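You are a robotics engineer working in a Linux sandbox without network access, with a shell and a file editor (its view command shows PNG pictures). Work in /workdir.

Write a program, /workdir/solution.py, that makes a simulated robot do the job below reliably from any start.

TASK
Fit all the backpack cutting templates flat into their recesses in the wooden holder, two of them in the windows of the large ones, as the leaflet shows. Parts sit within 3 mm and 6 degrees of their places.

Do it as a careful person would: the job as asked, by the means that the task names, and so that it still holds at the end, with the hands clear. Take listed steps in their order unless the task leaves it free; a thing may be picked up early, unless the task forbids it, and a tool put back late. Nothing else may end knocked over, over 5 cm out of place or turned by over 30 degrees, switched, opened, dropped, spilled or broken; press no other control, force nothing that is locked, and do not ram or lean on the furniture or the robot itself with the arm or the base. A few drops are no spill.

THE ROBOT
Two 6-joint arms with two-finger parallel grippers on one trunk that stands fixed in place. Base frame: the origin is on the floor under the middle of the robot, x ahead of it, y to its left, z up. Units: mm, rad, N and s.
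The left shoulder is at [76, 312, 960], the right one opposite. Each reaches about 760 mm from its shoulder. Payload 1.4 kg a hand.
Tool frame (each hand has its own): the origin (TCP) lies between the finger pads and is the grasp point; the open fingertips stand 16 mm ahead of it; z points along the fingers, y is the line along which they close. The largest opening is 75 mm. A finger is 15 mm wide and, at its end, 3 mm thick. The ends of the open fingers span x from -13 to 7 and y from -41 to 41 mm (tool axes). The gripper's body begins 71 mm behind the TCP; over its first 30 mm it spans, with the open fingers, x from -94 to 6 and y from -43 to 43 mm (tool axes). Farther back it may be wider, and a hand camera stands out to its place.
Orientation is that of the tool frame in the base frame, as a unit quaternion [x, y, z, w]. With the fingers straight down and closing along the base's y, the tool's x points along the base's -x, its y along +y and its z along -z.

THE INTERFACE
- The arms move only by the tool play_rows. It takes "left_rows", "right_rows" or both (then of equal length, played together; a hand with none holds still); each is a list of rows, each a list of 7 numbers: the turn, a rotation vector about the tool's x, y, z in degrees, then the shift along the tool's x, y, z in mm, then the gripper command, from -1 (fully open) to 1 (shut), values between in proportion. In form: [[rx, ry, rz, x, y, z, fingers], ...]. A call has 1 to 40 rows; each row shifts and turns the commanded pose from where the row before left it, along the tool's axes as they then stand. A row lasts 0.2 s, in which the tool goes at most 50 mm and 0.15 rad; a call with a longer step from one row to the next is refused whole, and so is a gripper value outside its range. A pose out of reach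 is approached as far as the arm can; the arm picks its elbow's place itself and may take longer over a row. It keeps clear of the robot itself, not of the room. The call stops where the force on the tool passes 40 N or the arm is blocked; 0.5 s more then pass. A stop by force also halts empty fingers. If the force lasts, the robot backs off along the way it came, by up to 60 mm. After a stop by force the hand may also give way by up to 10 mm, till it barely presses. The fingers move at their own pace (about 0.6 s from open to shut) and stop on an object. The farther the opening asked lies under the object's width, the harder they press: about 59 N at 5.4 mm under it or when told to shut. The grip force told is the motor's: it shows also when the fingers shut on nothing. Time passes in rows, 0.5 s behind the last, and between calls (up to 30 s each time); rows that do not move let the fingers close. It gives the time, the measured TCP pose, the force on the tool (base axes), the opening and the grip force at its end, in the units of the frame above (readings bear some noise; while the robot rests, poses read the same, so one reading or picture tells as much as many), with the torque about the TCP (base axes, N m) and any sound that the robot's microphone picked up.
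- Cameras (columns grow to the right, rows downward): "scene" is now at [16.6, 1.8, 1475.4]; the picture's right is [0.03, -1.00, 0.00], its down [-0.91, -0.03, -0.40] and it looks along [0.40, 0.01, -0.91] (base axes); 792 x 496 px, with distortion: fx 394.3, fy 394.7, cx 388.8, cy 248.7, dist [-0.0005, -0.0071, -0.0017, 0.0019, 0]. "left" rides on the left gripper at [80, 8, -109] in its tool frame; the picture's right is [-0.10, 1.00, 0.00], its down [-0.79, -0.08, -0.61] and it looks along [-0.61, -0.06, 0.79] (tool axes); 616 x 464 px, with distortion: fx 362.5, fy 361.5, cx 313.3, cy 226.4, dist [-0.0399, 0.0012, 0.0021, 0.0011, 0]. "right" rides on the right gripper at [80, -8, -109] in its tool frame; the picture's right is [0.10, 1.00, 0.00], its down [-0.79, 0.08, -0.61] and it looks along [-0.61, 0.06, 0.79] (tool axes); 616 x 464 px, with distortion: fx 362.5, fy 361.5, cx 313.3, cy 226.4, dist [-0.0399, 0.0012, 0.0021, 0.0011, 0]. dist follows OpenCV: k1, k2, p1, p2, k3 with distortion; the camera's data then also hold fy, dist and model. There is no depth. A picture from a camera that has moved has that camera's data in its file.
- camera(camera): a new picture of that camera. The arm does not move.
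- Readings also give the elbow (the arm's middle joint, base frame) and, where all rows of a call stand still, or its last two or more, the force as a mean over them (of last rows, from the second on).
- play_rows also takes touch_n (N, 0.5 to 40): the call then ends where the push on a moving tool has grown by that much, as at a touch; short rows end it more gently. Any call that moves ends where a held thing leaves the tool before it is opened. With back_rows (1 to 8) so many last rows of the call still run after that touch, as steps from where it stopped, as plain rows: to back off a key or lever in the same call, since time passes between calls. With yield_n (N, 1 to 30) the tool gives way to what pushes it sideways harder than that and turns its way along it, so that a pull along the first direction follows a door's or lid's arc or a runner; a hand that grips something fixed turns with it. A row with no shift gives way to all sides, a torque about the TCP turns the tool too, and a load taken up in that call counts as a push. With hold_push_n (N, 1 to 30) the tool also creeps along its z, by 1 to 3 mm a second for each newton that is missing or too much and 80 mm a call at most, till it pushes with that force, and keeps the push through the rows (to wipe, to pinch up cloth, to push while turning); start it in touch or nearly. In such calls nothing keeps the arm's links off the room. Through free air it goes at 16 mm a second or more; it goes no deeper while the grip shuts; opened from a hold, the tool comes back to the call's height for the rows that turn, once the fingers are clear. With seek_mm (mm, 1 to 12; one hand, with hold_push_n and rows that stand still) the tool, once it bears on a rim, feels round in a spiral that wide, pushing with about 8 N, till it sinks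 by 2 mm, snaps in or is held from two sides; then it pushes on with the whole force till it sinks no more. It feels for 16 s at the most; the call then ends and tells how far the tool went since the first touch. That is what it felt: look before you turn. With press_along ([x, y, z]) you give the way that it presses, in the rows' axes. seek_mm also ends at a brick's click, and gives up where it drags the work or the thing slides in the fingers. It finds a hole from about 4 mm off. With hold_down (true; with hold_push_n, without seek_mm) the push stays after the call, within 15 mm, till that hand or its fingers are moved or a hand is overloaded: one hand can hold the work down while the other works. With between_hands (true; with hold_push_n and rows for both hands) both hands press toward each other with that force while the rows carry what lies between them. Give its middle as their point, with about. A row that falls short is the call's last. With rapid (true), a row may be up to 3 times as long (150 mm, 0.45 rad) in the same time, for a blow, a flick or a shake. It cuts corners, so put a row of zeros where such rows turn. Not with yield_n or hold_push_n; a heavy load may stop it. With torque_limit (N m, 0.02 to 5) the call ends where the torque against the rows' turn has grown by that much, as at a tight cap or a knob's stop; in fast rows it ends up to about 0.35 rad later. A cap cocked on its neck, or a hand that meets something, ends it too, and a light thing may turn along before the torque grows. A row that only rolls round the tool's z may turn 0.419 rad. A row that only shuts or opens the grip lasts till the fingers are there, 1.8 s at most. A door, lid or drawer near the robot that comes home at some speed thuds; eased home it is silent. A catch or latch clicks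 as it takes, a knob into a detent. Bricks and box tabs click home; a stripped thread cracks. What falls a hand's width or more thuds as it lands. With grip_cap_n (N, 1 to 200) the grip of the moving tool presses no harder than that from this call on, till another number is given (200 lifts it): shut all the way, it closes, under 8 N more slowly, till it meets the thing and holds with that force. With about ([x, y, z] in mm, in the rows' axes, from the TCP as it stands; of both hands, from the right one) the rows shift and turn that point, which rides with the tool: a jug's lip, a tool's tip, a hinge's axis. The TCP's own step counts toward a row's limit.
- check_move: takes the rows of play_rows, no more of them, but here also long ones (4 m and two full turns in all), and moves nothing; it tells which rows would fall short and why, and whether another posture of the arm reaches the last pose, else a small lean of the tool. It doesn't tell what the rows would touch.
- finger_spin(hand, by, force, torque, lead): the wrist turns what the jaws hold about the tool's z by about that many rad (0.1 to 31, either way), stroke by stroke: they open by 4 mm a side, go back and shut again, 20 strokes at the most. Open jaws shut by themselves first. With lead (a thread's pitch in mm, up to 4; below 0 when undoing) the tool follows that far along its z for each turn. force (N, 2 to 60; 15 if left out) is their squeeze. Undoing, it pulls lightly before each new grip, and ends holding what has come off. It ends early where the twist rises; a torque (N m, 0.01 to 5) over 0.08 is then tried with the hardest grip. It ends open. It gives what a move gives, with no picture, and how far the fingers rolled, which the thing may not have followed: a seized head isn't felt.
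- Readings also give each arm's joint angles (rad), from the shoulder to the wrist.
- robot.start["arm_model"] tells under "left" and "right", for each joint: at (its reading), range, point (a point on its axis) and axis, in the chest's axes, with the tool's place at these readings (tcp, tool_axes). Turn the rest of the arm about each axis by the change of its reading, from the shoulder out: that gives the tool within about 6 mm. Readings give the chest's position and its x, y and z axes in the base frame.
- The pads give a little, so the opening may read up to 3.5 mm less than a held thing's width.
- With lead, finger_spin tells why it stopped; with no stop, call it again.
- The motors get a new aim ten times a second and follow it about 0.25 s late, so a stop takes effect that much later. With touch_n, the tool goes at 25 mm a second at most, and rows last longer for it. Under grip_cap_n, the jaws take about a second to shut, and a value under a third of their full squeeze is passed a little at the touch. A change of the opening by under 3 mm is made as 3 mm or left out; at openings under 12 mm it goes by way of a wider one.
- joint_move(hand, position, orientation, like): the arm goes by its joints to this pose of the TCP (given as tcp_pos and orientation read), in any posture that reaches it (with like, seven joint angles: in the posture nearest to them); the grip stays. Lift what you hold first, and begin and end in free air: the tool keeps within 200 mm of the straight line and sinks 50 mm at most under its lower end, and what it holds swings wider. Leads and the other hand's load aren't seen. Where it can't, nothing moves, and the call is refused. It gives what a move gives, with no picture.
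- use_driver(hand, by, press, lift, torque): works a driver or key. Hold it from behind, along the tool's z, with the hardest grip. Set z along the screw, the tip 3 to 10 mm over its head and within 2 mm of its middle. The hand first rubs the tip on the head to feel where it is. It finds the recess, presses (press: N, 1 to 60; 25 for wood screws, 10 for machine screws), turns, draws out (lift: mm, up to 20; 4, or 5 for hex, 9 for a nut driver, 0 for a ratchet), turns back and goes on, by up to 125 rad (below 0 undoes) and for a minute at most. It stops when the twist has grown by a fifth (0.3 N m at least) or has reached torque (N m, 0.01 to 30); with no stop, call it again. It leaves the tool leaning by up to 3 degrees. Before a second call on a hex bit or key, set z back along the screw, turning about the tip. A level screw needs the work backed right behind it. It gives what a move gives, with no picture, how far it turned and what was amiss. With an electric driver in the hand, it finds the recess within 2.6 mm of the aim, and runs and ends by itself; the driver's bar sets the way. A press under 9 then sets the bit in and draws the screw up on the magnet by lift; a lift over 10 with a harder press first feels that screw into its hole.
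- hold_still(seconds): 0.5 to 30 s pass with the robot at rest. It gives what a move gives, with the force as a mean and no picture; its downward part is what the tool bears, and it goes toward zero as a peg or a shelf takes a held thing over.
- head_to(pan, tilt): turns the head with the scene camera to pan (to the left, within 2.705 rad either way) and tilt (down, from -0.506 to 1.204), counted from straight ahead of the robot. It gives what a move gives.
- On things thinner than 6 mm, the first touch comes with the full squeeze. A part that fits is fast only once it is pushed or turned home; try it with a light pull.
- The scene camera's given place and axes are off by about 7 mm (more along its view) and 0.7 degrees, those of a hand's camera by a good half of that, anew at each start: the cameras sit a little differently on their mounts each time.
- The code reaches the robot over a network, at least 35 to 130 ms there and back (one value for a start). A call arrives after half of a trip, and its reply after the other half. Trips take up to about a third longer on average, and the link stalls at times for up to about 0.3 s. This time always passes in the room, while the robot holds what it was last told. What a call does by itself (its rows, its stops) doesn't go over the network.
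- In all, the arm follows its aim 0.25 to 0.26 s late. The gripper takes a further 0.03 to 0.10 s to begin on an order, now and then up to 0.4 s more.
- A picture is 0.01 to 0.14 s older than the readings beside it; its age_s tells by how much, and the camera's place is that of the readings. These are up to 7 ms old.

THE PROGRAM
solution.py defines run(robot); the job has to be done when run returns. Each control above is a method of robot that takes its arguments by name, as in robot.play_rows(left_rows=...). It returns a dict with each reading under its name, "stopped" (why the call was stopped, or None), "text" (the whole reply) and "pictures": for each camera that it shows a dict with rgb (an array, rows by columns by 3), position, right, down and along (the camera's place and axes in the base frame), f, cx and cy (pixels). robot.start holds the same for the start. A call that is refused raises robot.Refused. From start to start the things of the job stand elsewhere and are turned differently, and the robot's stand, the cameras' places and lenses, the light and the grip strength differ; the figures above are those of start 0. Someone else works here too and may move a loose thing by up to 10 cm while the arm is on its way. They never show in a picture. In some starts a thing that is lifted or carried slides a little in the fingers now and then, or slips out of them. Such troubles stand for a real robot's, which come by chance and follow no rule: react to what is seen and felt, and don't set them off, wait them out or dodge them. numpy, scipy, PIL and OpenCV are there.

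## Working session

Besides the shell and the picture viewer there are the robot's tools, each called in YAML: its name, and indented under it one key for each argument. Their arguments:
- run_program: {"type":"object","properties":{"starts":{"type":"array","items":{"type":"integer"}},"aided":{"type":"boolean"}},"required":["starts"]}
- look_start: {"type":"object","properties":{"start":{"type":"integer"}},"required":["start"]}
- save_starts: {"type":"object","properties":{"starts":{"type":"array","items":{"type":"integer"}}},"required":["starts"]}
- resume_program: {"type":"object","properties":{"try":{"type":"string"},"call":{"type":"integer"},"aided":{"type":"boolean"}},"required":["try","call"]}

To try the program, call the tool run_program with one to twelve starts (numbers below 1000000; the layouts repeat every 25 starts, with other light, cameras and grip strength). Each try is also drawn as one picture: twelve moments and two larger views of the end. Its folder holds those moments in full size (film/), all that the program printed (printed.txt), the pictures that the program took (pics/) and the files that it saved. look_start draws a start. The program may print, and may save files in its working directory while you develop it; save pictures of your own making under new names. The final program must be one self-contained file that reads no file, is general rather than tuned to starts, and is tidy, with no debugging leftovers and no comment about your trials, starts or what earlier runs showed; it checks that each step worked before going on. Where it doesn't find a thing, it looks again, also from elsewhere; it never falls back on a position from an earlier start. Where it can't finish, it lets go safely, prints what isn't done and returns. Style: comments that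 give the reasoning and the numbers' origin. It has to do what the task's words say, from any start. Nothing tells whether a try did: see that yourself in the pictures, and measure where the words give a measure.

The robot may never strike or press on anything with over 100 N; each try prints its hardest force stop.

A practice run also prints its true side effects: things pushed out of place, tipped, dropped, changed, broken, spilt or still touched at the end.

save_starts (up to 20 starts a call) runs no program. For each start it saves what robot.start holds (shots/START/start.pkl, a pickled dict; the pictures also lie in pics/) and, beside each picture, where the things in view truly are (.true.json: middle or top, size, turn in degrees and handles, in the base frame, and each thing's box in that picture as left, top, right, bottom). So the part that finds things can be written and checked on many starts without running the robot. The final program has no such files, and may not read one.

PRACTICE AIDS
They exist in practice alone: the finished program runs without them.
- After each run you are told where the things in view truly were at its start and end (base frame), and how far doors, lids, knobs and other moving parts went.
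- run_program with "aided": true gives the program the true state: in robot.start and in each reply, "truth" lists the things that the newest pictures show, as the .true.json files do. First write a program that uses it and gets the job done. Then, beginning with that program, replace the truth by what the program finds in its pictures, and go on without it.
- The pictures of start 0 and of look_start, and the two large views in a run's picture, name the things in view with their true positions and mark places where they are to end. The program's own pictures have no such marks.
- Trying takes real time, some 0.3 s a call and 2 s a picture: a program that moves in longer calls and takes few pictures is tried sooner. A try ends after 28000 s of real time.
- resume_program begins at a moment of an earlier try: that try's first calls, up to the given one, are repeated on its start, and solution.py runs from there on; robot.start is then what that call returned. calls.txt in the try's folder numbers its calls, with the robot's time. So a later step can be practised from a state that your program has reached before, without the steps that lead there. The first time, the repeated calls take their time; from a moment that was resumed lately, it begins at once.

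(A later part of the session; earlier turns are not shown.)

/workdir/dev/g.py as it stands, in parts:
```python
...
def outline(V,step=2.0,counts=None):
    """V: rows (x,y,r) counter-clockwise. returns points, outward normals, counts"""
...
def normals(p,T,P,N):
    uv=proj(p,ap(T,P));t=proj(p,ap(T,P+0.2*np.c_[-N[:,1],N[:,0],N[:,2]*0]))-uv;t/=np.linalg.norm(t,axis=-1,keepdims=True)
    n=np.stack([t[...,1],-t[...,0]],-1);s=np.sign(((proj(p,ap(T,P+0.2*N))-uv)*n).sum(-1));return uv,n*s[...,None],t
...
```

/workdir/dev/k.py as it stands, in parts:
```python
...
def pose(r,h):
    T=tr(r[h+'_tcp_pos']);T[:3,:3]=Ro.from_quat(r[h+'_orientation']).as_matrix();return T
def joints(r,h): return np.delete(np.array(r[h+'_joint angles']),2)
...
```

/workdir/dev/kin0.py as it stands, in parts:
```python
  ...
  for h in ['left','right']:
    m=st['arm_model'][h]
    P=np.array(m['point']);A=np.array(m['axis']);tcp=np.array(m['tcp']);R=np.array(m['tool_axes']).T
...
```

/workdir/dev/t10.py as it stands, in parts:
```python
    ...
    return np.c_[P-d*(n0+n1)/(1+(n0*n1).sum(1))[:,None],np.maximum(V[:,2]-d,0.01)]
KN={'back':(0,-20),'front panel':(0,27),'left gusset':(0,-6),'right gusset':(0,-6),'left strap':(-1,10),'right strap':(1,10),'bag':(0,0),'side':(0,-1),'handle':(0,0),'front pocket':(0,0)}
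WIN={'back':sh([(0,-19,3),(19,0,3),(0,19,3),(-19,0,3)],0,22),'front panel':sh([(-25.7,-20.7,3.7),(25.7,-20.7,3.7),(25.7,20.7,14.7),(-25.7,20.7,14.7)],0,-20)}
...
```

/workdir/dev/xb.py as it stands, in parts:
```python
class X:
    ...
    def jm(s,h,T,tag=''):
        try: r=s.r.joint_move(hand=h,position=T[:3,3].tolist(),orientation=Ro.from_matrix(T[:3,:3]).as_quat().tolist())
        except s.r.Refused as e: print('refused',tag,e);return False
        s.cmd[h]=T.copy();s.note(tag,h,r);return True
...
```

```bash
mkdir -p /workdir/src; cd /workdir; cat > src/p1_math.py <<'E'
"""Fit the eleven backpack templates into the wooden holder, in the order of the leaflet.

Lengths are mm and angles rad. A pose is a 4x4 matrix; most helpers also take stacks of them.
"""
import cv2
import numpy as np
from scipy.spatial import ConvexHull
from scipy.spatial.transform import Rotation

DEG = np.pi / 180
RNG = np.random.default_rng(1)


# ---------------------------------------------------------------------------------------- poses

def rot(axis, angle):
    angle = np.asarray(angle, float)
    T = np.zeros(angle.shape + (4, 4))
    i, j = (axis + 1) % 3, (axis + 2) % 3
    T[..., axis, axis] = T[..., 3, 3] = 1
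    T[..., i, i] = T[..., j, j] = np.cos(angle)
    T[..., j, i] = np.sin(angle)
    T[..., i, j] = -np.sin(angle)
    return T


def shift(*p):
    p = np.asarray(p[0], float) if len(p) == 1 else np.stack(np.broadcast_arrays(*p), -1)
    T = np.zeros(p.shape[:-1] + (4, 4)) + np.eye(4)
    T[..., :3, 3] = p
    return T


def transposed(M):
    return np.swapaxes(M, -1, -2)


def inv(T):
    out = np.zeros_like(T)
    out[..., :3, :3] = transposed(T[..., :3, :3])
    out[..., :3, 3:] = -out[..., :3, :3] @ T[..., :3, 3:]
    out[..., 3, 3] = 1
    return out


def to_pose(v):
    """Shift and rotation vector (six numbers) as a pose."""
    v = np.asarray(v, float)
    T = shift(v[..., :3])
    T[..., :3, :3] = Rotation.from_rotvec(v[..., 3:].reshape(-1, 3)).as_matrix().reshape(v.shape[:-1] + (3, 3))
    return T


def to_six(T):
    turn = Rotation.from_matrix(T[..., :3, :3].reshape(-1, 3, 3)).as_rotvec().reshape(T.shape[:-2] + (3,))
    return np.concatenate([T[..., :3, 3], turn], -1)


def carry(T, points):
    return np.asarray(points, float) @ transposed(T[..., :3, :3]) + T[..., None, :3, 3]


def norm(v):
    return np.linalg.norm(v, axis=-1)


def unit(v):
    return v / (norm(v)[..., None] + 1e-9)


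def at_height(xy, z):
    return np.concatenate([xy, np.zeros(xy.shape[:-1] + (1,)) + z], -1)


def heading(T):
    return np.arctan2(T[..., 1, 0] - T[..., 0, 1], T[..., 0, 0] + T[..., 1, 1])


def lean(T):
    """Angle between a pose's z and the vertical."""
    return np.arccos(np.clip(T[..., 2, 2], -1, 1))


def spread(mm, degrees):
    """Standard deviations of a pose's six numbers; each argument is one value or three."""
    return np.r_[np.ones(3) * mm, np.ones(3) * degrees * DEG]


def grid(*axes):
    return np.stack(np.meshgrid(*axes, indexing="ij"), -1).reshape(-1, len(axes))


# ----------------------------------------------------------------------------------- kinematics
# Link lengths and joint ranges are those of robot.start["arm_model"]. The third reading of each
# arm is a fixed joint and is left out. The right arm (side -1) mirrors the left (side +1).

JOINT_LOW = np.array([-2.583, -1.536, 0.035, -1.536, 0.035, -2.059])
JOINT_HIGH = np.array([3.019, 2.059, 3.054, 1.536, 3.107, 2.059])
UPPER_ARM, FOREARM, WRIST_DROP = 264.0, np.array([245.0, 0.0, 60.0]), 74.0
WRIST_TO_TCP = np.array([-44.0, 0.0, -166.35])


def shoulder(side):
    return np.array([60.0, 300.0 * side, 960.0])


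def forward(side, q):
    quarter = np.pi / 2
    return (shift(shoulder(side)) @ rot(2, -side * q[..., 0]) @ shift(20, 0, 0) @ rot(1, q[..., 1])
            @ shift(0, 0, UPPER_ARM) @ rot(1, q[..., 2] - quarter) @ shift(FOREARM)
            @ rot(1, q[..., 3] - quarter) @ shift(0, 0, -WRIST_DROP) @ rot(0, side * (q[..., 4] - quarter))
            @ rot(2, side * q[..., 5]) @ shift(WRIST_TO_TCP) @ rot(1, np.pi))


def backward(side, T):
    """Joint angles (elbow up) for tool poses, and how far in rad they are from any limit."""
    flange = T @ rot(1, np.pi)
    wrist = flange[..., :3, 3] - flange[..., :3, :3] @ WRIST_TO_TCP - shoulder(side)
    azimuth = np.arctan2(wrist[..., 1], wrist[..., 0])
    R = rot(2, -azimuth) @ flange
    pitch = np.arctan2(R[..., 0, 2], R[..., 2, 2])
    swing = -np.arcsin(np.clip(R[..., 1, 2], -1, 1))
    roll = np.arctan2(R[..., 1, 0], R[..., 1, 1])
    out = norm(wrist[..., :2]) - 20 + WRIST_DROP * np.sin(pitch)
    up = wrist[..., 2] + WRIST_DROP * np.cos(pitch)
    fore = norm(FOREARM)
    bend = np.arccos(np.clip((out ** 2 + up ** 2 - UPPER_ARM ** 2 - fore ** 2) / (2 * UPPER_ARM * fore), -1, 1))
    lift = np.arctan2(out, up) - np.arctan2(fore * np.sin(bend), UPPER_ARM + fore * np.cos(bend))
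    elbow = bend + np.arctan2(FOREARM[2], FOREARM[0])
    q = np.stack([-side * azimuth, lift, elbow, pitch + np.pi - lift - elbow,
                  side * swing + np.pi / 2, side * roll], -1)
    # A bend under 0.25 rad counts as stretched: there the elbow no longer changes the reach.
    return q, np.minimum(np.minimum(q - JOINT_LOW, JOINT_HIGH - q).min(-1), (bend - 0.25) / 2)

E
cat > src/p2_shapes.py <<'E'

# --------------------------------------------------------------------------------------- shapes
# All sizes were measured in close pictures of the set. An outline is a list of corners
# (x, y, radius), counter-clockwise. The holder's frame has its origin in the middle of its top
# face, x along its length and y toward the row of tall recesses.

PLATE, KNOB_TOP, KNOB_RADIUS = 6.0, 24.0, 6.0   # the recesses are as deep as a plate is thick
GAP = 0.72                                      # between a template and the wall of its recess
STITCH_INSET = 3.0
HOLDER_OUTLINE = [(-176, -88, 6), (176, -88, 6), (176, 88, 6), (-176, 88, 6)]
BOARD_OUTLINE = [(-400, -110, 0.1), (400, -110, 0.1), (400, 110, 0.1), (-400, 110, 0.1)]
HOLDER_HEIGHT, BOARD_HEIGHT = 18.0, 18.0

# What a point of a model looks like across its edge.
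FALLING, ANY_STEP, LIGHT_LINE, DARK_LINE = range(4)


class Outline:
    """A convex polygon with rounded corners."""

    def __init__(self, corners, grow=0.0):
        corners = np.array(corners, float)
        self.along = unit(np.roll(corners[:, :2], -1, 0) - corners[:, :2])
        self.out = np.c_[self.along[:, 1], -self.along[:, 0]]
        before = np.roll(self.out, 1, 0)
        mitre = (before + self.out) / (1 + (before * self.out).sum(1))[:, None]
        self.radius = np.maximum(corners[:, 2] + grow, 0.01)
        self.centre = corners[:, :2] + (grow - self.radius)[:, None] * mitre
        fine, normal = self.sample(1.5)
        self.normals, first = np.unique(normal.round(3), axis=0, return_index=True)
        self.limits = (fine[first] * self.normals).sum(1)

    def sample(self, step):
        """Evenly spaced points on the outline and their outward normals."""
        angle = np.unwrap(np.arctan2(*np.r_[self.out[-1:], self.out].T[::-1]))
        ends = np.c_[angle[:-1], angle[1:]]
        sides = ((np.roll(self.centre, -1, 0) - self.centre) * self.along).sum(1)
        run = np.r_[0, np.cumsum(np.c_[self.radius * np.diff(angle), np.maximum(sides, 1e-6)].ravel())]
        count = max(8, round(run[-1] / step))
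        s = (np.arange(count) + 0.5) * run[-1] / count
        piece = np.searchsorted(run, s) - 1
        i, straight = piece // 2, piece % 2
        a = np.interp(s, run, np.r_[ends.ravel(), angle[-1]])
        normal = np.c_[np.cos(a), np.sin(a)]
        slide = straight * (s - run[piece])
        return self.centre[i] + self.radius[i, None] * normal + slide[:, None] * self.along[i], normal

    def outside(self, xy):
        """Distance from the outline, below zero inside it."""
        return (xy @ self.normals.T - self.limits).max(-1)


def moved(corners, dx, dy):
    return [(x + dx, y + dy, r) for x, y, r in corners]


def mirrored(corners):
    return [(-x, y, r) for x, y, r in corners[::-1]]


def tangents(normal):
    return at_height(np.stack([-normal[..., 1], normal[..., 0]], -1), 0)


def joined(count, pieces):
    """Stack pieces (points, directions, kind, weights) of an edge model for `count` poses."""
    sizes = [p[0].shape[-2] for p in pieces]
    points, directions = (np.concatenate([np.broadcast_to(p[k], (count, n, 3)) for p, n in zip(pieces, sizes)], 1)
                          for k in (0, 1))
    weights = np.concatenate([np.broadcast_to(p[3], (count, n)) for p, n in zip(pieces, sizes)], 1)
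    return points, directions, np.repeat([p[2] for p in pieces], sizes), weights.astype(float)


class Template:
    """One template. Its frame lies on its underside, with z along the knob."""

    def __init__(self, name, colour, corners, knob, slot, window=None, turns=1, stitch=LIGHT_LINE, host=None):
        self.name, self.colour, self.turns, self.stitch_kind, self.host = name, np.array(colour), turns, stitch, host
        self.corners = moved(corners, -knob[0], -knob[1])
        self.outline = Outline(self.corners)
        self.stitch = Outline(self.corners, -STITCH_INSET)
        self.window = window and Outline(moved(window, -knob[0], -knob[1]), GAP)
        self.seat = shift(slot[0] + knob[0], slot[1] + knob[1], -PLATE)
        self.recess = Outline(moved(corners, *slot), GAP)
        xy = grid(*[np.arange(-80, 80, 3.0) + 1.5] * 2)
        self.face = xy[self.covers(xy)]
        self.middle = np.r_[self.face.mean(0), PLATE / 2]
        self.rim = self.outline.sample(3)[0]
        self.size = norm(self.rim - self.middle[:2]).max()
        ring = KNOB_RADIUS * rot(2, np.arange(12) * np.pi / 6)[:, :2, 0]
        self.plate_points = np.r_[at_height(self.rim, 0), at_height(self.rim, PLATE)]
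        self.knob_points = np.concatenate([at_height(ring, z) for z in (PLATE, 12, 18, KNOB_TOP)])
        self.points = np.r_[self.plate_points, self.knob_points]
        self.samples = {}
        self.pose = None      # where it was last seen or put, in the world
        self.seated = False

    def covers(self, xy, margin=0.0):
        inside = self.outline.outside(xy) < margin
        return inside & (self.window.outside(xy) > -margin) if self.window else inside

    def edges(self, eye, step):
        """The edges that show from each of the points `eye`, given in the template's frame."""
        if step not in self.samples:
            spacing = step * np.sqrt(self.size / 30)
            rims = [self.outline.sample(spacing)]
            if self.window:
                xy, normal = self.window.sample(spacing)
                rims.append((xy, -normal))
            ring = rot(2, np.linspace(0, 2 * np.pi, max(8, round(38 / step)), endpoint=False))[:, :2, 0]
            self.samples[step] = [np.concatenate(a) for a in zip(*rims)], self.stitch.sample(spacing), ring
        (rim, out), (seam, seam_out), ring = self.samples[step]
        height = eye[:, 2:]
        facing = ((eye[:, None, :2] - rim) * out).sum(-1) > 0
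        above, below = height > PLATE, height < 0
        across = tangents(unit(eye[:, None, :2]))[..., :2] * KNOB_RADIUS
        levels = np.arange(PLATE + 4, KNOB_TOP - 1, step)[:, None]
        flanks = np.concatenate([at_height(s * across + 0 * levels, levels) for s in (1, -1)], 1)
        # An edge against the background always shows; one between two faces only in some light.
        points, directions, kinds, weights = joined(len(eye), [
            (at_height(rim, PLATE), tangents(out), ANY_STEP, np.where(above & facing, 0.3, above | facing)),
            (at_height(rim, 0), tangents(out), ANY_STEP, np.where(below & facing, 0.3, below | facing)),
            (at_height(seam, PLATE), tangents(seam_out), self.stitch_kind, unit(eye)[:, 2:] > 0.25),
            (at_height(ring * KNOB_RADIUS, KNOB_TOP - 0.2), tangents(ring), ANY_STEP,
             0.6 * ((height > KNOB_TOP) | (eye[:, :2] @ ring.T > 0))),
            (flanks, np.array([0, 0, 1.0]), ANY_STEP, 0.6 * (np.abs(unit(eye)[:, 2:]) < 0.9))])
        sight = unit(eye[:, None] - points)
        on_knob = points[..., 2] > PLATE + 1
        nearest = -(points[..., :2] * sight[..., :2]).sum(-1) / (norm(sight[..., :2]) ** 2 + 1e-6)
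        nearest = np.clip(nearest, 0, (KNOB_TOP + 1 - points[..., 2]) / np.maximum(sight[..., 2], 1e-3))
        passing = points + nearest[..., None] * sight
        behind_knob = ~on_knob & (norm(passing[..., :2]) < KNOB_RADIUS + 1) & (passing[..., 2] > PLATE - 1)
        weights[behind_knob] = 0
        if (height < PLATE).any():
            down = (PLATE / 2 - points[..., 2]) / np.minimum(sight[..., 2], -1e-3)
            crossing = (points + down[..., None] * sight)[on_knob][:, :2]
            weights[on_knob] *= ~self.covers(crossing, 1.5)
        return points, directions, kinds, weights


def make_templates():
    """The set, in the order of the leaflet. Colours are typical camera values in white light."""
    gusset = [(-18, -45, 3), (18, -45, 3), (18, 45, 3), (-18, 24.5, 8)]
    strap = [(-11, -50, 3), (2, -50, 3), (11, 34, 3), (-11, 50, 3)]
    patch = [(0, -18, 2.5), (18, 0, 2.5), (0, 18, 2.5), (-18, 0, 2.5)]
    pocket = [(-25, -20, 3), (25, -20, 3), (25, 20, 15), (-25, 20, 15)]
    front = Template("front panel", (60, 150, 70), [(-39, -52, 10), (39, -52, 10), (31, 52, 20), (-31, 52, 20)],
                     (0, 26), (48, 26), window=moved(pocket, 0, -20))
    back = Template("back panel", (55, 105, 190), [(-39, -52, 3), (39, -52, 3), (39, 52, 26), (-39, 52, 26)],
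                    (0, -20), (-48, 26), window=moved(patch, 0, 22))
    return [
        front, back,
        Template("lash patch", (225, 225, 220), patch, (0, 0), (-48, 48), turns=4, stitch=DARK_LINE, host=back),
        Template("front pocket", (230, 200, 55), pocket, (0, 0), (48, 6), stitch=DARK_LINE, host=front),
        Template("left gusset", (230, 135, 40), gusset, (0, -6), (-115, 26)),
        Template("right gusset", (135, 80, 175), mirrored(gusset), (0, -6), (115, 26)),
        Template("left strap", (205, 55, 50), strap, (-1, 10), (-154, 26)),
        Template("right strap", (35, 155, 150), mirrored(strap), (1, 10), (154, 26)),
        Template("handle", (50, 50, 52), [(-26, -11, 2), (26, -11, 2), (36, 0, 2), (26, 11, 2), (-26, 11, 2),
                                          (-36, 0, 2)], (0, 0), (110, -58), turns=2),
        Template("side pocket", (230, 135, 170), [(-17, -17, 8), (17, -17, 8), (22, 17, 2), (-22, 17, 2)],
                 (0, 0), (-105, -58), stitch=DARK_LINE),
        Template("bag floor", (150, 95, 55), [(-39, -19, 14), (39, -19, 14), (39, 19, 3), (-39, 19, 3)],
                 (0, 0), (0, -58))]


class Holder:
    """The holder's edges, and points on its light top and in its dark recesses."""

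    def __init__(self, templates):
        self.outline = Outline(HOLDER_OUTLINE)
        self.cut = [t for t in templates if not t.host]
        xy = grid(np.arange(-173, 174, 7.2), np.arange(-84, 85, 7.0))
        distance = np.min([t.recess.outside(xy) for t in self.cut], 0)
        clear = np.abs(distance) > 1.5
        self.face, self.shade = at_height(xy[clear], 0), np.sign(distance[clear])
        self.pose = None

    def edges(self, eye, step):
        xy, out = self.outline.sample(step)
        facing = ((eye[:, None, :2] - xy) * out).sum(-1) > 0
        pieces = [(at_height(xy, 0), tangents(out), ANY_STEP, np.where(facing, 0.3, 0.7))]
        for t in self.cut:
            xy, out = t.recess.sample(step)
            wall_hidden = ((eye[:, None, :2] - xy) * out).sum(-1) > 0
            pieces.append((at_height(xy, 0), tangents(out), FALLING, np.where(wall_hidden, 1.0, 0.5)))
        return joined(len(eye), pieces)


# One finger in the tool frame, with y counted from its pad. The first list follows its outline
# as the hand camera sees it; the others are hulls of its lower and upper half.
FINGER_OUTLINE = np.array([(7.2, 22.15, -46.3), (7.0, 7.45, -10.5), (7.1, 2.53, 16.8), (6.4, 0.07, 16.2),
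                           (-3.8, 0.1, 16.3), (-16.4, 0, 1.5), (-41.5, 1.6, -26.5)])
FINGER_WAIST = [(x, y, -10.5) for x in (7, -28) for y in (0, 7.5)]
FINGER_HULLS = [np.array(FINGER_WAIST + [(x, y, 16.5) for x in (7, -4.2) for y in (0, 2.6)]),
                np.array(FINGER_WAIST + [(7, 22.5, -46), (7, 25.5, -56), (7, 25, -66), (7, 0, -66), (-56, 0, -36),
                                         (-94, 0, -53), (-94, 25, -60)])]


def both_fingers(points, opening):
    return [(points + [0, opening / 2, 0]) * [1, side, 1] for side in (1, -1)]


def finger_edges(opening):
    pieces = []
    for line in both_fingers(FINGER_OUTLINE, opening):
        for a, b, count in zip(line, line[1:], (24, 14, 2, 5, 10, 14)):
            pieces.append((np.linspace(a, b, count + 2)[1:-1], unit(b - a), ANY_STEP, 1))
    return lambda eye, step: joined(len(eye), pieces)

E
cat > src/p3_vision.py <<'E'

# --------------------------------------------------------------------------------------- vision

def sample(image, uv):
    """Interpolated values of an image at any array of pixel positions, zero outside it."""
    flat = uv.reshape(-1, 2).astype("f4")
    rows = np.r_[flat, np.zeros((-len(flat) % 2048, 2), "f4")].reshape(-1, 2048, 2)
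    values = cv2.remap(image, rows, None, cv2.INTER_LINEAR)
    return values.reshape((-1,) + image.shape[2:])[:len(flat)].reshape(uv.shape[:-1] + image.shape[2:])


def blur(image, sigma):
    return cv2.GaussianBlur(image.astype("f4"), (0, 0), sigma)


class View:
    """A picture, with a mask of the pixels that nothing known hides."""

    def __init__(self, picture):
        self.picture, self.rgb = picture, picture["rgb"]
        # On a log scale an edge is as strong in shadow as in light; the 30 keeps grain out of black.
        self.log = np.log(blur(self.rgb, 0.6) + 30)
        self.free = np.ones(self.rgb.shape[:2], "f4")
        self.pose = shift(picture["position"])
        axes = np.stack([picture["right"], picture["down"], picture["along"]], 1)
        self.pose[:3, :3] = Rotation.from_matrix(axes).as_matrix()

    def project(self, points):
        """Pixels of points in the camera's frame. Points behind it land far outside the picture."""
        p = self.picture
        depth = np.maximum(points[..., 2], 1)
        x, y = np.clip(points[..., 0] / depth, -2, 2), np.clip(points[..., 1] / depth, -2, 2)
        x = np.where(depth > 1, x, 2)
        k1, k2, p1, p2, k3 = p.get("dist", (0,) * 5)
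        r2 = np.minimum(x * x + y * y, 2.5)
        radial = 1 + r2 * (k1 + r2 * (k2 + r2 * k3))
        return np.stack([p["f"] * (x * radial + 2 * p1 * x * y + p2 * (r2 + 2 * x * x)) + p["cx"],
                         p.get("fy", p["f"]) * (y * radial + p1 * (r2 + 2 * y * y) + 2 * p2 * x * y) + p["cy"]], -1)

    def pixels(self, world_points):
        return self.project(carry(inv(self.pose), world_points))

    def hide(self, points, margin=2):
        """Mask the hull of points given in the camera's frame."""
        points = points[points[:, 2] > 10]
        if len(points) > 2:
            hull = cv2.convexHull(self.project(points).round().astype("i4"))
            cv2.fillConvexPoly(self.free, hull, 0)
            cv2.polylines(self.free, [hull], True, 0, 2 * margin)

    def measure(self, T, edges, reach, step):
        """For poses T of a model in the camera's frame, seek each edge point within `reach` pixels.

        Gives the offsets found, how clear each edge is (0 to 1), the points' weights, and the
        derivative of the offsets by a small move of the model in its own frame.
        """
        points, directions, kinds, weights = edges(inv(T)[:, :3, 3], step)
        seen = carry(T, points)
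        uv = self.project(seen)
        along = unit(self.project(seen + 0.1 * directions @ transposed(T[:, :3, :3])) - uv)
        across = np.stack([-along[..., 1], along[..., 0]], -1)
        hidden = np.minimum(sample(self.free, uv + 2 * across), sample(self.free, uv - 2 * across)) < 0.99
        live = (weights > 0) & ~hidden
        offset, clear = np.zeros(live.shape), np.zeros(live.shape)
        if live.any():
            offset[live], clear[live] = self.seek_edges(uv[live], across[live], (kinds + 0 * live)[live], reach)
        depth = np.maximum(seen[..., 2:], 10)
        gradient = np.concatenate([across, -(across * seen[..., :2]).sum(-1, keepdims=True) / depth], -1)
        gradient = gradient * self.picture["f"] / depth @ T[:, :3, :3]
        slope = np.concatenate([gradient, np.cross(points, gradient)], -1)
        return offset, clear, weights * live, slope, weights.sum(1)

    def seek_edges(self, uv, across, kinds, reach):
        steps = np.arange(-reach - 3, reach + 4, dtype="f4")
        line = uv.astype("f4")[:, None] + across.astype("f4")[:, None] * steps[:, None]
        colour = sample(self.log, line)
        grey = (colour[..., 0] + colour[..., 1] + colour[..., 2]) / 3
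        response = grey[:, 3:-1] - grey[:, 1:-3]
        pick = kinds == ANY_STEP
        change = colour[pick, 3:-1] - colour[pick, 1:-3]
        response[pick] = np.sqrt(np.einsum("ijk,ijk->ij", change, change) / 3)
        for kind, sign in ((LIGHT_LINE, 1), (DARK_LINE, -1)):
            g = sign * grey[kinds == kind]
            rise, fall = g[:, 2:-2] - g[:, :-4], g[:, 2:-2] - g[:, 4:]
            response[kinds == kind] = np.minimum((rise + fall) / 2, 3 * np.maximum(np.minimum(rise, fall), 0) + 0.03)
        steps, middle = steps[3:-3], response[:, 1:-1]
        peak = (middle >= response[:, :-2]) & (middle > response[:, 2:]) & (sample(self.free, line[:, 3:-3]) > 0.99)
        # Beyond about 6 % of contrast, nearness counts for more than strength.
        merit = np.maximum(middle, 0) * peak
        merit = merit / (merit + 0.06) * np.exp(-0.5 * (steps / reach) ** 2)
        best, rows = merit.argmax(1), np.arange(len(uv))
        a, b, c = (response[rows, best + k] for k in range(3))
        offset = steps[best] + np.clip(0.5 * (a - c) / np.minimum(a - 2 * b + c, -1e-6), -0.5, 0.5)
        return offset, np.clip((b - 0.015) / 0.05, 0, 1) * (merit.max(1) > 0)

    def score(self, T, edges, step, tolerance=0.7):
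        """The share of a model's edges that the picture shows where they belong."""
        offset, clear, weights, _, whole = self.measure(T, edges, 3, step)
        hits = weights * clear * np.exp(-0.5 * (offset / tolerance) ** 2)
        return hits.sum(1) / (0.9 * weights.sum(1) + 0.1 * whole + 1)

    def fit(self, T, edges, reaches, step, prior, anchor=None):
        """Draw poses T onto the picture's edges; `prior` is the inverse covariance about `anchor`."""
        anchor = T if anchor is None else anchor
        for reach in reaches:
            offset, clear, weights, slope, _ = self.measure(T, edges, reach, step)
            pull = (to_six(inv(anchor) @ T) @ prior)[..., None]
            move, noise = np.zeros((len(T), 6, 1)), 0.25 * reach
            for _ in range(3):
                miss = (offset - (slope @ move)[..., 0]) / noise
                weighted = transposed(slope * (weights * clear / (1 + miss ** 2) ** 2 / noise ** 2 / 2)[..., None])
                firmness = weighted @ slope
                move = np.linalg.solve(firmness + prior, weighted @ offset[..., None] - pull)
            T = T @ to_pose(move[..., 0])
        return T, firmness

    def best_fit(self, guesses, edges, prior, anchor=None, reach=8, step=1.5):
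        """Fit many guesses coarsely and the best few finely: pose, score, and inverse covariance."""
        anchors = guesses if anchor is None else np.broadcast_to(anchor, guesses.shape)
        for keep, reaches, spacing in ((40, (reach, reach, 6, 4), 3 * step), (6, (5, 4, 3), 2 * step)):
            if len(guesses) > keep:
                parts = [slice(i, i + 200) for i in range(0, len(guesses), 200)]
                guesses = np.concatenate([self.fit(guesses[i], edges, reaches, spacing, prior, anchors[i])[0]
                                          for i in parts])
                scores = np.concatenate([self.score(guesses[i], edges, spacing, 1.2) for i in parts])
                order = np.argsort(-scores)[:keep]
                guesses, anchors = guesses[order], anchors[order]
        T, firmness = self.fit(guesses, edges, (4, 3, 2, 2), step, prior, anchors)
        scores = self.score(T, edges, step)
        best = scores.argmax()
        return T[best], scores[best], firmness[best]


def firm(deviations):
    return np.diag(np.asarray(deviations, float) ** -2)


def find_mount(view, nominal, opening):
    """The camera's true place on the hand, from the outline of the open fingers."""
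    # The mounts scatter by 2 mm sideways, 4 mm along the view and 0.2 degrees.
    steps = np.arange(-6, 7, 2.0)
    guesses = inv(nominal @ shift(grid(steps, steps, np.arange(-12, 13, 4.0))))
    T, score, _ = view.best_fit(guesses, finger_edges(opening), firm(spread(4, 0.2)), inv(nominal))
    return inv(T), score


def holder_likeness(view, holder, T):
    """For poses T in the camera's frame, the correlation of the picture with the holder's pattern."""
    grey, out = blur(view.log.mean(2), 1.0), []
    for i in range(0, len(T), 1000):
        uv = view.project(carry(T[i:i + 1000], holder.face))
        weight = (sample(view.free, uv) > 0.99) + 1e-6
        share = weight.mean(1)
        weight /= weight.sum(1, keepdims=True)
        a, b = (v - (weight * v).sum(1, keepdims=True) for v in (sample(grey, uv), holder.shade))
        out.append((weight * a * b).sum(1) * np.minimum(1, share / 0.3)
                   / np.sqrt(((weight * a * a).sum(1) + 0.01) * ((weight * b * b).sum(1) + 0.01)))
    return np.concatenate(out)


def search_holder(view, holder, guesses, jitter):
    """Breed the likeliest of many rough poses; `jitter(n)` gives n random moves of the holder."""
    for scale in (0.5, 0.35, 0.25, 0.15, 0.1, 0):
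        guesses = guesses[np.argsort(-holder_likeness(view, holder, guesses))[:50]]
        if scale:
            guesses = np.r_[guesses, np.repeat(guesses, 20, 0) @ to_pose(scale * jitter(1000))]
    return guesses[:24]

E
cat > dev/lib.py <<'E'
import sys,glob,pickle,time
for f in sorted(glob.glob('/workdir/src/p[0-9]*.py')): exec(compile(open(f).read(),f,'exec'))
np.set_printoptions(precision=2,suppress=True,linewidth=170)
K6=np.array([1,1,1,DEG,DEG,DEG])
def sixd(T): return to_six(T)/K6
def draw(v,T,edges,step=1.5,sc=2,im=None,flip=True):
    if im is None: im=cv2.resize(v.rgb,None,fx=sc,fy=sc,interpolation=cv2.INTER_CUBIC)
    P=edges(inv(T[None])[:,:3,3],step)[0][0];uv=v.project(carry(T,P));d,st,w,_,_=v.measure(T[None],edges,2,step)
    for a,w_,s_,d_ in zip(uv,w[0],st[0],d[0]):
        if w_>0: cv2.circle(im,tuple(((a+.5)*sc*16-8).astype(int)),12,(0,255,0) if s_>.5 and abs(d_)<1 else (255,0,0),-1,cv2.LINE_AA,4)
    return im
def mont(ims,cols,f,flip=False):
    H=max(i.shape[0] for i in ims);W=max(i.shape[1] for i in ims)
    ims=[np.pad(i[::-1,::-1] if flip else i,((0,H-i.shape[0]),(0,W-i.shape[1]),(0,0))) for i in ims]
    while len(ims)%cols: ims.append(ims[0]*0)
    cv2.imwrite(f,np.vstack([np.hstack(ims[i:i+cols]) for i in range(0,len(ims),cols)])[:,:,::-1])
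def read_pose(r,h):
    T=shift(r[h+'_tcp_pos']);T[:3,:3]=Rotation.from_quat(r[h+'_orientation']).as_matrix();return T
E
cat > dev/u1.py <<'E'
from lib import *
import json
TS=make_templates();H=Holder(TS)
out=[];res={}
for s in range(25):
    st=pickle.load(open(f'shots/{s}/start.pkl','rb'));v=View(st['pictures']['scene']);t0=time.time()
    tr_=json.load(open(glob.glob(f'shots/{s}/pics/*scene*.true.json')[0]))
    if s==0: print(str(tr_)[:600])
    g=grid(np.arange(350,720,18.),np.arange(-300,301,18.),np.arange(0,360,12)*DEG)
    G=inv(v.pose)@shift(at_height(g[:,:2],786))@rot(2,g[:,2])
    G=search_holder(v,H,G,lambda n:RNG.normal(size=(n,6))*spread([15,15,10],[1e-3,1e-3,8]))
    t1=time.time()
    T,sc,_=v.best_fit(G[:6],H.edges,firm(spread([20,20,10],[.7,.7,10])),step=3)
    print(s,sc.round(2),holder_likeness(v,H,T[None]),sixd(v.pose@T),round(t1-t0,1),round(time.time()-t1,1));res[s]=T
    if s in(0,2,7,9): out.append(draw(v,T,H.edges,4,1))
    t0=time.time()
    for h in('left','right'):
        w=View(st['pictures'][h]);nom=inv(read_pose(st,h))@w.pose;M,sc=find_mount(w,nom,st[h+'_width']);print('    ',h,sc.round(2),sixd(inv(nom)@M),pickle.load(open('v/finger.pkl','rb'))[1][s,h],round(time.time()-t0,1))
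mont(out,2,'v/a.png');pickle.dump(res,open('v/scene.pkl','wb'))
E
time python3 dev/u1.py
```

```text
{'time_s': 0.0, 'things': [{'name': 'back panel template', 'centre': [514.0, 192.0, 780.0], 'size': [78.0, 104.0, 24.0], 'yaw': 90.0, 'tilt': 0, 'foot_top_z': [768.0, 792.0], 'box': [290, 150, 330, 193]}, {'name': 'front panel template', 'centre': [514.0, -272.0, 780.0], 'size': [76.0, 104.0, 24.0], 'yaw': -96.0, 'tilt': 0, 'foot_top_z': [768.0, 792.0], 'box': [509, 152, 547, 197]}, {'name': 'left gusset template', 'centre': [519.0, -358.0, 780.0], 'size': [36.0, 88.0, 24.0], 'yaw': 90.0, 'tilt': 0, 'foot_top_z': [768.0, 792.0], 'box': [557, 153, 580, 190]}, {'name': 'right gusset template', '
0 0.94 [0.93] [475.71 -46.22 788.84  -0.55  -0.09 -89.4 ] 2.5 0.1
     left 0.84 [ 0.07 -4.78  8.7  -0.02  0.08  0.2 ] [ 0.28 -4.47  8.22  0.05  0.16  0.25] 0.4
     right 0.82 [0.02 3.81 5.77 0.05 0.04 0.08] [ 0.56  3.3   5.76 -0.11  0.    0.09] 0.8
1 0.2 [0.47] [ 572.6   -69.12  797.86    0.2     0.24 -168.48] 2.3 0.1
     left 0.74 [ 1.64  3.45 -2.27  0.11  0.04  0.15] [ 1.06  3.22 -2.38 -0.11  0.14  0.27] 0.4
     right 0.93 [ 2.22 -0.78 -5.05  0.04  0.14  0.04] [ 1.63 -0.43 -4.92  0.04  0.36  0.13] 0.8
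2 0.9 [0.89] [529.05  72.03 784.53  -0.22   0.58 -88.95] 2.3 0.1
     left 0.78 [ 0.9  -0.71 -2.89  0.01  0.13  0.14] [ 0.66 -0.7  -2.65 -0.14  0.15  0.07] 0.6
     right 0.73 [-5.67 -2.01 -3.63  0.18  0.12  0.2 ] [-1.35 -0.35  2.74 -0.02 -0.08  0.  ] 1.1
3 0.74 [0.71] [ 539.53 -141.6   775.04    0.06    0.33  -89.57] 2.3 0.1
     left 0.83 [ 3.97 -0.52 -2.76 -0.    0.01 -0.04] [ 3.31 -0.5  -2.84 -0.1   0.12 -0.05] 0.4
     right 0.93 [-3.54  2.38  0.98  0.09  0.1  -0.02] [-3.64  2.83  1.1  -0.06  0.1   0.09] 0.8
4 0.92 [0.91] [540.97 -92.74 763.35  -0.07   0.5  -90.14] 2.2 0.1
     left 0.85 [ 1.39 -0.43  4.57 -0.14  0.06 -0.08] [ 1.18 -0.9   4.5  -0.29  0.14 -0.03] 0.4
     right 0.75 [ 1.69 -5.89 -7.66  0.08  0.02  0.06] [-0.01 -6.68 -2.36  0.1   0.06 -0.08] 0.8
5 0.95 [0.92] [481.73 -43.68 780.23   0.03   0.39 -90.81] 2.5 0.1
     left 0.88 [-0.21 -1.59 -4.58 -0.09 -0.21 -0.46] [-0.25 -1.71 -4.31  0.07 -0.21 -0.43] 0.4
     right 0.82 [ 3.03 -1.96  4.99  0.19  0.12  0.06] [ 2.04 -1.62  5.13  0.32  0.42  0.09] 0.8
6 0.95 [0.92] [ 481.3  -135.1   787.14    0.34    0.5   -89.46] 2.7 0.1
     left 0.81 [ 0.73  2.97 -1.42  0.01 -0.06 -0.22] [ 0.72  2.73 -1.08 -0.04 -0.06 -0.2 ] 0.4
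     right 0.84 [-3.61  0.44 -5.12  0.05  0.05  0.09] [-3.1   0.15 -5.22  0.05 -0.09  0.05] 1.0
7 0.9 [0.92] [428.58 -93.29 789.04  -0.37   0.21 -90.3 ] 2.6 0.1
     left 0.75 [-2.92 -1.04  3.78 -0.1   0.03  0.03] [-2.3  -1.54  3.75 -0.33 -0.15  0.06] 0.4
     right 0.87 [ 4.32  0.09 -1.65  0.25  0.03  0.1 ] [ 3.84 -0.06 -1.63  0.27  0.2   0.01] 0.7
8 0.93 [0.9] [482.48 -90.81 791.89   0.15   0.51 -89.7 ] 2.1 0.1
     left 0.87 [-1.56  2.1   1.24  0.06 -0.07  0.08] [-1.37  2.3   1.04 -0.11 -0.16  0.14] 0.3
     right 0.77 [ 1.52 -1.71 -5.22  0.21  0.13  0.3 ] [ 0.79 -1.03 -5.26  0.26  0.35  0.35] 0.6
9 0.94 [0.92] [584.27 -98.24 791.33   0.25  -0.46 -90.35] 1.8 0.0
     left 0.83 [-0.46  5.67  1.86 -0.08 -0.02 -0.27] [-0.63  4.09  1.81 -0.22 -0.06 -0.14] 0.3
     right 0.76 [ -0.83   1.1  -10.37  -0.06   0.15   0.32] [ -1.23   0.67 -10.2   -0.11   0.2    0.39] 0.6
10 0.95 [0.93] [ 424.06 -104.59  781.01   -1.34    0.27  -90.25] 1.8 0.1
     left 0.79 [-1.86 -0.39  5.14  0.08  0.11 -0.  ] [-2.41 -0.84  5.2   0.01  0.21 -0.04] 0.4
     right 0.83 [ 2.29  1.4  -0.25  0.22  0.03 -0.1 ] [ 1.82  1.07  0.34  0.15  0.19 -0.02] 0.7
11 0.92 [0.9] [483.17 -97.52 771.12  -0.8    0.58 -90.4 ] 1.8 0.1
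     left 0.9 [-0.63  0.45  6.08  0.15  0.08  0.08] [-0.51  0.17  6.3   0.21  0.11  0.13] 0.3
     right 0.84 [ 5.08 -2.17  0.06  0.07 -0.03  0.03] [ 4.77 -2.23 -0.27  0.2   0.14  0.  ] 0.6
12 0.93 [0.92] [525.42 -80.03 808.86   0.48   0.56 -89.58] 1.7 0.0
     left 0.84 [ 1.63 -0.21 -0.17  0.2   0.02  0.09] [ 1.47 -0.23  0.35  0.32  0.02 -0.04] 0.3
     right 0.82 [-0.33 -3.24 -4.7   0.06 -0.1  -0.08] [ 0.17 -2.82 -4.38  0.21 -0.13 -0.12] 0.6
13 0.91 [0.92] [551.62 -35.88 780.21   0.36   0.07 -89.73] 1.9 0.0
     left 0.79 [1.22 0.18 1.05 0.01 0.14 0.32] [ 0.63  0.27  0.33 -0.01  0.39  0.32] 0.3
     right 0.82 [ 1.26  0.21  2.21 -0.04 -0.03 -0.14] [ 0.78  0.01  2.06 -0.15  0.09 -0.16] 0.6
14 0.9 [0.92] [547.23 -22.63 790.35   0.71   0.73 -90.15] 1.9 0.1
     left 0.83 [ 0.57  1.76  3.33  0.16 -0.03  0.01] [ 1.05  1.88  3.07  0.07 -0.03  0.02] 0.3
     right 0.87 [-1.15  1.9   3.05  0.13  0.06 -0.11] [-1.    1.99  3.03 -0.03  0.18 -0.17] 0.6
15 0.92 [0.91] [485.87 -96.09 786.27  -0.38   0.27 -89.41] 1.8 0.1
     left 0.9 [ 5.93  3.88  7.48 -0.35 -0.09 -0.37] [ 3.77  4.75  0.79 -0.31  0.15 -0.36] 0.3
     right 0.82 [ 1.1  -0.01 -0.83  0.28  0.03 -0.06] [ 0.52 -0.22 -1.08  0.38  0.17  0.02] 0.6
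16 0.94 [0.78] [480.6   13.25 777.56  -0.03   0.29 -90.1 ] 1.6 0.0
     left 0.88 [ 1.43 -0.4  -5.6  -0.01  0.21  0.28] [ 1.39 -0.62 -5.8  -0.25  0.4   0.18] 0.3
     right 0.85 [-2.67  2.36  1.79  0.19  0.08  0.18] [-2.53  2.02  1.33 -0.02  0.11  0.2 ] 0.6
17 0.24 [0.45] [ 606.77 -176.1   798.07    0.      0.24 -166.82] 1.7 0.1
     left 0.78 [-4.11 -0.38  6.06  0.19  0.18  0.38] [-3.38 -0.19  6.12  0.1   0.    0.44] 0.3
     right 0.91 [-0.58 -1.58 -5.31  0.39  0.03  0.01] [-0.57 -1.2  -5.07  0.45  0.1   0.07] 0.6
18 0.92 [0.9] [531.57   8.65 790.96   0.31   0.17 -90.43] 1.7 0.0
     left 0.89 [ 2.32  0.6   6.31 -0.24  0.04 -0.17] [ 1.83  0.48  5.95 -0.31  0.18 -0.24] 0.3
     right 0.82 [-0.17  0.44 -0.84  0.08 -0.04 -0.23] [-0.84  0.09 -1.03 -0.01 -0.03 -0.28] 0.6
19 0.9 [0.77] [490.88  76.84 776.29   0.45   0.45 -90.02] 1.8 0.0
     left 0.93 [ 4.67  2.28 -1.61  0.08 -0.04 -0.35] [ 4.06  2.08 -1.4  -0.14  0.18 -0.32] 0.3
     right 0.83 [-0.23 -6.11 -4.17  0.02  0.12  0.17] [ 3.07 -4.15  2.16  0.01  0.05 -0.11] 0.6
20 0.95 [0.79] [478.98   6.85 776.44  -0.68   0.52 -90.37] 1.7 0.1
     left 0.88 [ 2.72 -1.1  -5.22 -0.13  0.2   0.41] [ 2.14 -0.79 -5.24 -0.23  0.42  0.38] 0.3
     right 0.78 [-0.48  1.44  1.78  0.11  0.07  0.01] [-0.59  1.29  2.06  0.03  0.16 -0.06] 0.6
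21 0.95 [0.74] [473.3   57.9  797.15  -0.45  -0.18 -89.66] 2.1 0.1
     left 0.85 [-4.36 -0.65 -6.19  0.14  0.05  0.14] [-3.76 -0.25 -5.76  0.21 -0.07  0.25] 0.4
     right 0.75 [-0.3   0.43  4.24  0.16  0.06  0.1 ] [-0.01  0.93  4.36  0.07  0.08  0.09] 1.0
22 0.85 [0.64] [ 445.59 -137.35  788.81    0.62    0.02  -90.32] 2.1 0.1
     left 0.89 [ 1.   -3.43 -0.16  0.11  0.18  0.2 ] [ 0.16 -3.16 -0.02  0.03  0.26  0.1 ] 0.5
     right 0.82 [-2.99  1.22 -2.7  -0.06  0.12  0.33] [-2.86  1.53 -2.33 -0.14  0.01  0.35] 0.9
23 0.91 [0.78] [486.09  47.67 784.34  -0.31  -0.27 -89.71] 2.2 0.1
     left 0.92 [-1.77 -1.99  3.68 -0.02  0.07  0.06] [-1.76 -2.26  3.55 -0.04  0.05  0.04] 0.5
     right 0.84 [ 0.87  0.19 -3.68 -0.05  0.19  0.2 ] [ 0.07 -0.06 -3.68 -0.1   0.38  0.15] 0.9
24 0.92 [0.77] [485.5    3.84 785.06   0.12  -0.18 -89.75] 2.3 0.1
     left 0.93 [ 2.53 -5.04 -4.95 -0.07 -0.02  0.02] [ 2.28 -4.77 -5.06  0.09 -0.07 -0.06] 0.4
     right 0.84 [-4.03  6.07  2.37 -0.2  -0.   -0.02] [-4.21  3.79  1.86 -0.37 -0.12 -0.03] 0.8
real	1m12.829s
user	1m7.332s
sys	0m3.875s
```

```bash
cd /workdir; cat >> dev/lib.py <<'E'
import json
def truth_list(s):
    return json.load(open(glob.glob(f'/workdir/shots/{s}/pics/*scene*.true.json')[0]))['things']
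def holder_true(s):
    t=[t for t in truth_list(s) if t['name'].startswith('back panel')][0]['centre'];return shift(t[0]-32,t[1]-232,786)@rot(2,-np.pi/2)
def flat_true(t,tr_):
    c=np.r_[(t.rim.max(0)+t.rim.min(0))/2,12];return shift(tr_['centre'])@rot(2,np.radians(tr_['yaw']+90)-np.pi/2)@shift(-c)
E
cat > dev/u2.py <<'E'
from lib import *
TS=make_templates();H=Holder(TS);res=pickle.load(open('v/scene.pkl','rb'))
C={t.name:[] for t in TS};C['wood']=[];C['board']=[];C['table']=[];C['floor']=[];rows=[]
for s in range(25):
    if s in(1,17): continue
    st=pickle.load(open(f'shots/{s}/start.pkl','rb'));v=View(st['pictures']['scene']);TH=holder_true(s);v.pose=TH@inv(res[s])
    im=v.rgb.astype('f4');wood=np.median(sample(im,v.pixels(carry(TH,H.face[H.shade>0]))),0)
    b=grid(np.arange(-390,391,7.),np.arange(-90,100,7.));b=b[abs(b[:,0])>200];board=np.median(sample(im,v.pixels(carry(TH,at_height(b-[0,14],-18)))),0)
    C['wood'].append(wood);C['board'].append(board);C['floor'].append(np.median(sample(im,v.pixels(carry(TH,H.face[H.shade<0]))),0))
    b=grid(np.arange(-390,391,7.),np.arange(-160,-140,5.));C['table'].append(np.median(sample(im,v.pixels(carry(TH,at_height(b,-36)))),0))
    for t in TS:
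        q=[q for q in truth_list(s) if q['name'].startswith(t.name)]
        if not q or q[0]['tilt']>3: continue
        P=t.face[(t.outline.outside(t.face)<-4)&(norm(t.face)>9)];c=np.median(sample(im,v.pixels(carry(flat_true(t,q[0]),at_height(P,6)))),0);C[t.name].append(np.r_[c,c/board*170])
    g=grid(np.arange(130,-180,-1.),np.arange(-520,520,1.))[:,::-1]
    if s%2==0: rows.append(sample(v.rgb,v.pixels(carry(TH,at_height(g,-14))).reshape(310,1040,2))[:,70:-70])
for k,c in C.items():
    c=np.array(c);print(k,len(c),np.median(c,0).round(),c.min(0).round(),c.max(0).round())
mont(rows[:10],2,'v/a.png')
E
time python3 dev/u2.py
```

```text
front panel 23 [ 80. 136.  82.  85. 148.  91.] [56. 52. 45. 73. 73. 63.] [101. 173. 105.  94. 160. 103.]
back panel 23 [ 75. 113. 176.  83. 126. 190.] [53. 44. 37. 59. 54. 49.] [ 94. 141. 203. 102. 152. 197.]
lash patch 11 [202. 208. 201. 227. 226. 214.] [191. 181. 168. 214. 210. 200.] [253. 251. 243. 251. 254. 237.]
front pocket 23 [212. 185.  49. 232. 205.  52.] [155. 113.  25. 195. 158.  39.] [252. 230.  96. 243. 215.  88.]
left gusset 23 [212. 128.  51. 230. 142.  55.] [191. 104.  38. 215. 137.  45.] [249. 170.  86. 281. 179.  80.]
right gusset 22 [129.  93. 159. 145. 103. 175.] [41. 34. 25. 52. 47. 40.] [169. 120. 199. 153. 115. 182.]
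left strap 16 [181.  70.  64. 207.  80.  73.] [67. 49. 41. 66. 50. 42.] [218.  97.  90. 218.  95.  88.]
right strap 17 [ 71. 143. 133.  75. 155. 142.] [ 53. 120. 105.  64. 146. 132.] [ 82. 179. 162. 101. 200. 191.]
handle 20 [80. 76. 71. 87. 87. 83.] [37. 28. 19. 39. 32. 24.] [108. 107. 105. 111. 111. 106.]
side pocket 16 [207. 146. 165. 225. 163. 177.] [147.  80.  71. 185. 113. 111.] [248. 189. 203. 239. 173. 201.]
bag floor 23 [175. 122.  90. 187. 138.  99.] [147.  98.  66. 181. 127.  89.] [211. 161. 118. 226. 172. 131.]
wood 23 [232. 215. 182.] [210. 183. 138.] [255. 249. 214.]
board 23 [155. 156. 156.] [132. 121. 109.] [191. 190. 186.]
table 23 [62. 63. 56.] [46. 41. 30.] [79. 80. 71.]
floor 23 [126.  98.  80.] [108.  81.  61.] [158. 129. 100.]
real	0m1.280s
user	0m1.637s
sys	0m0.196s
```

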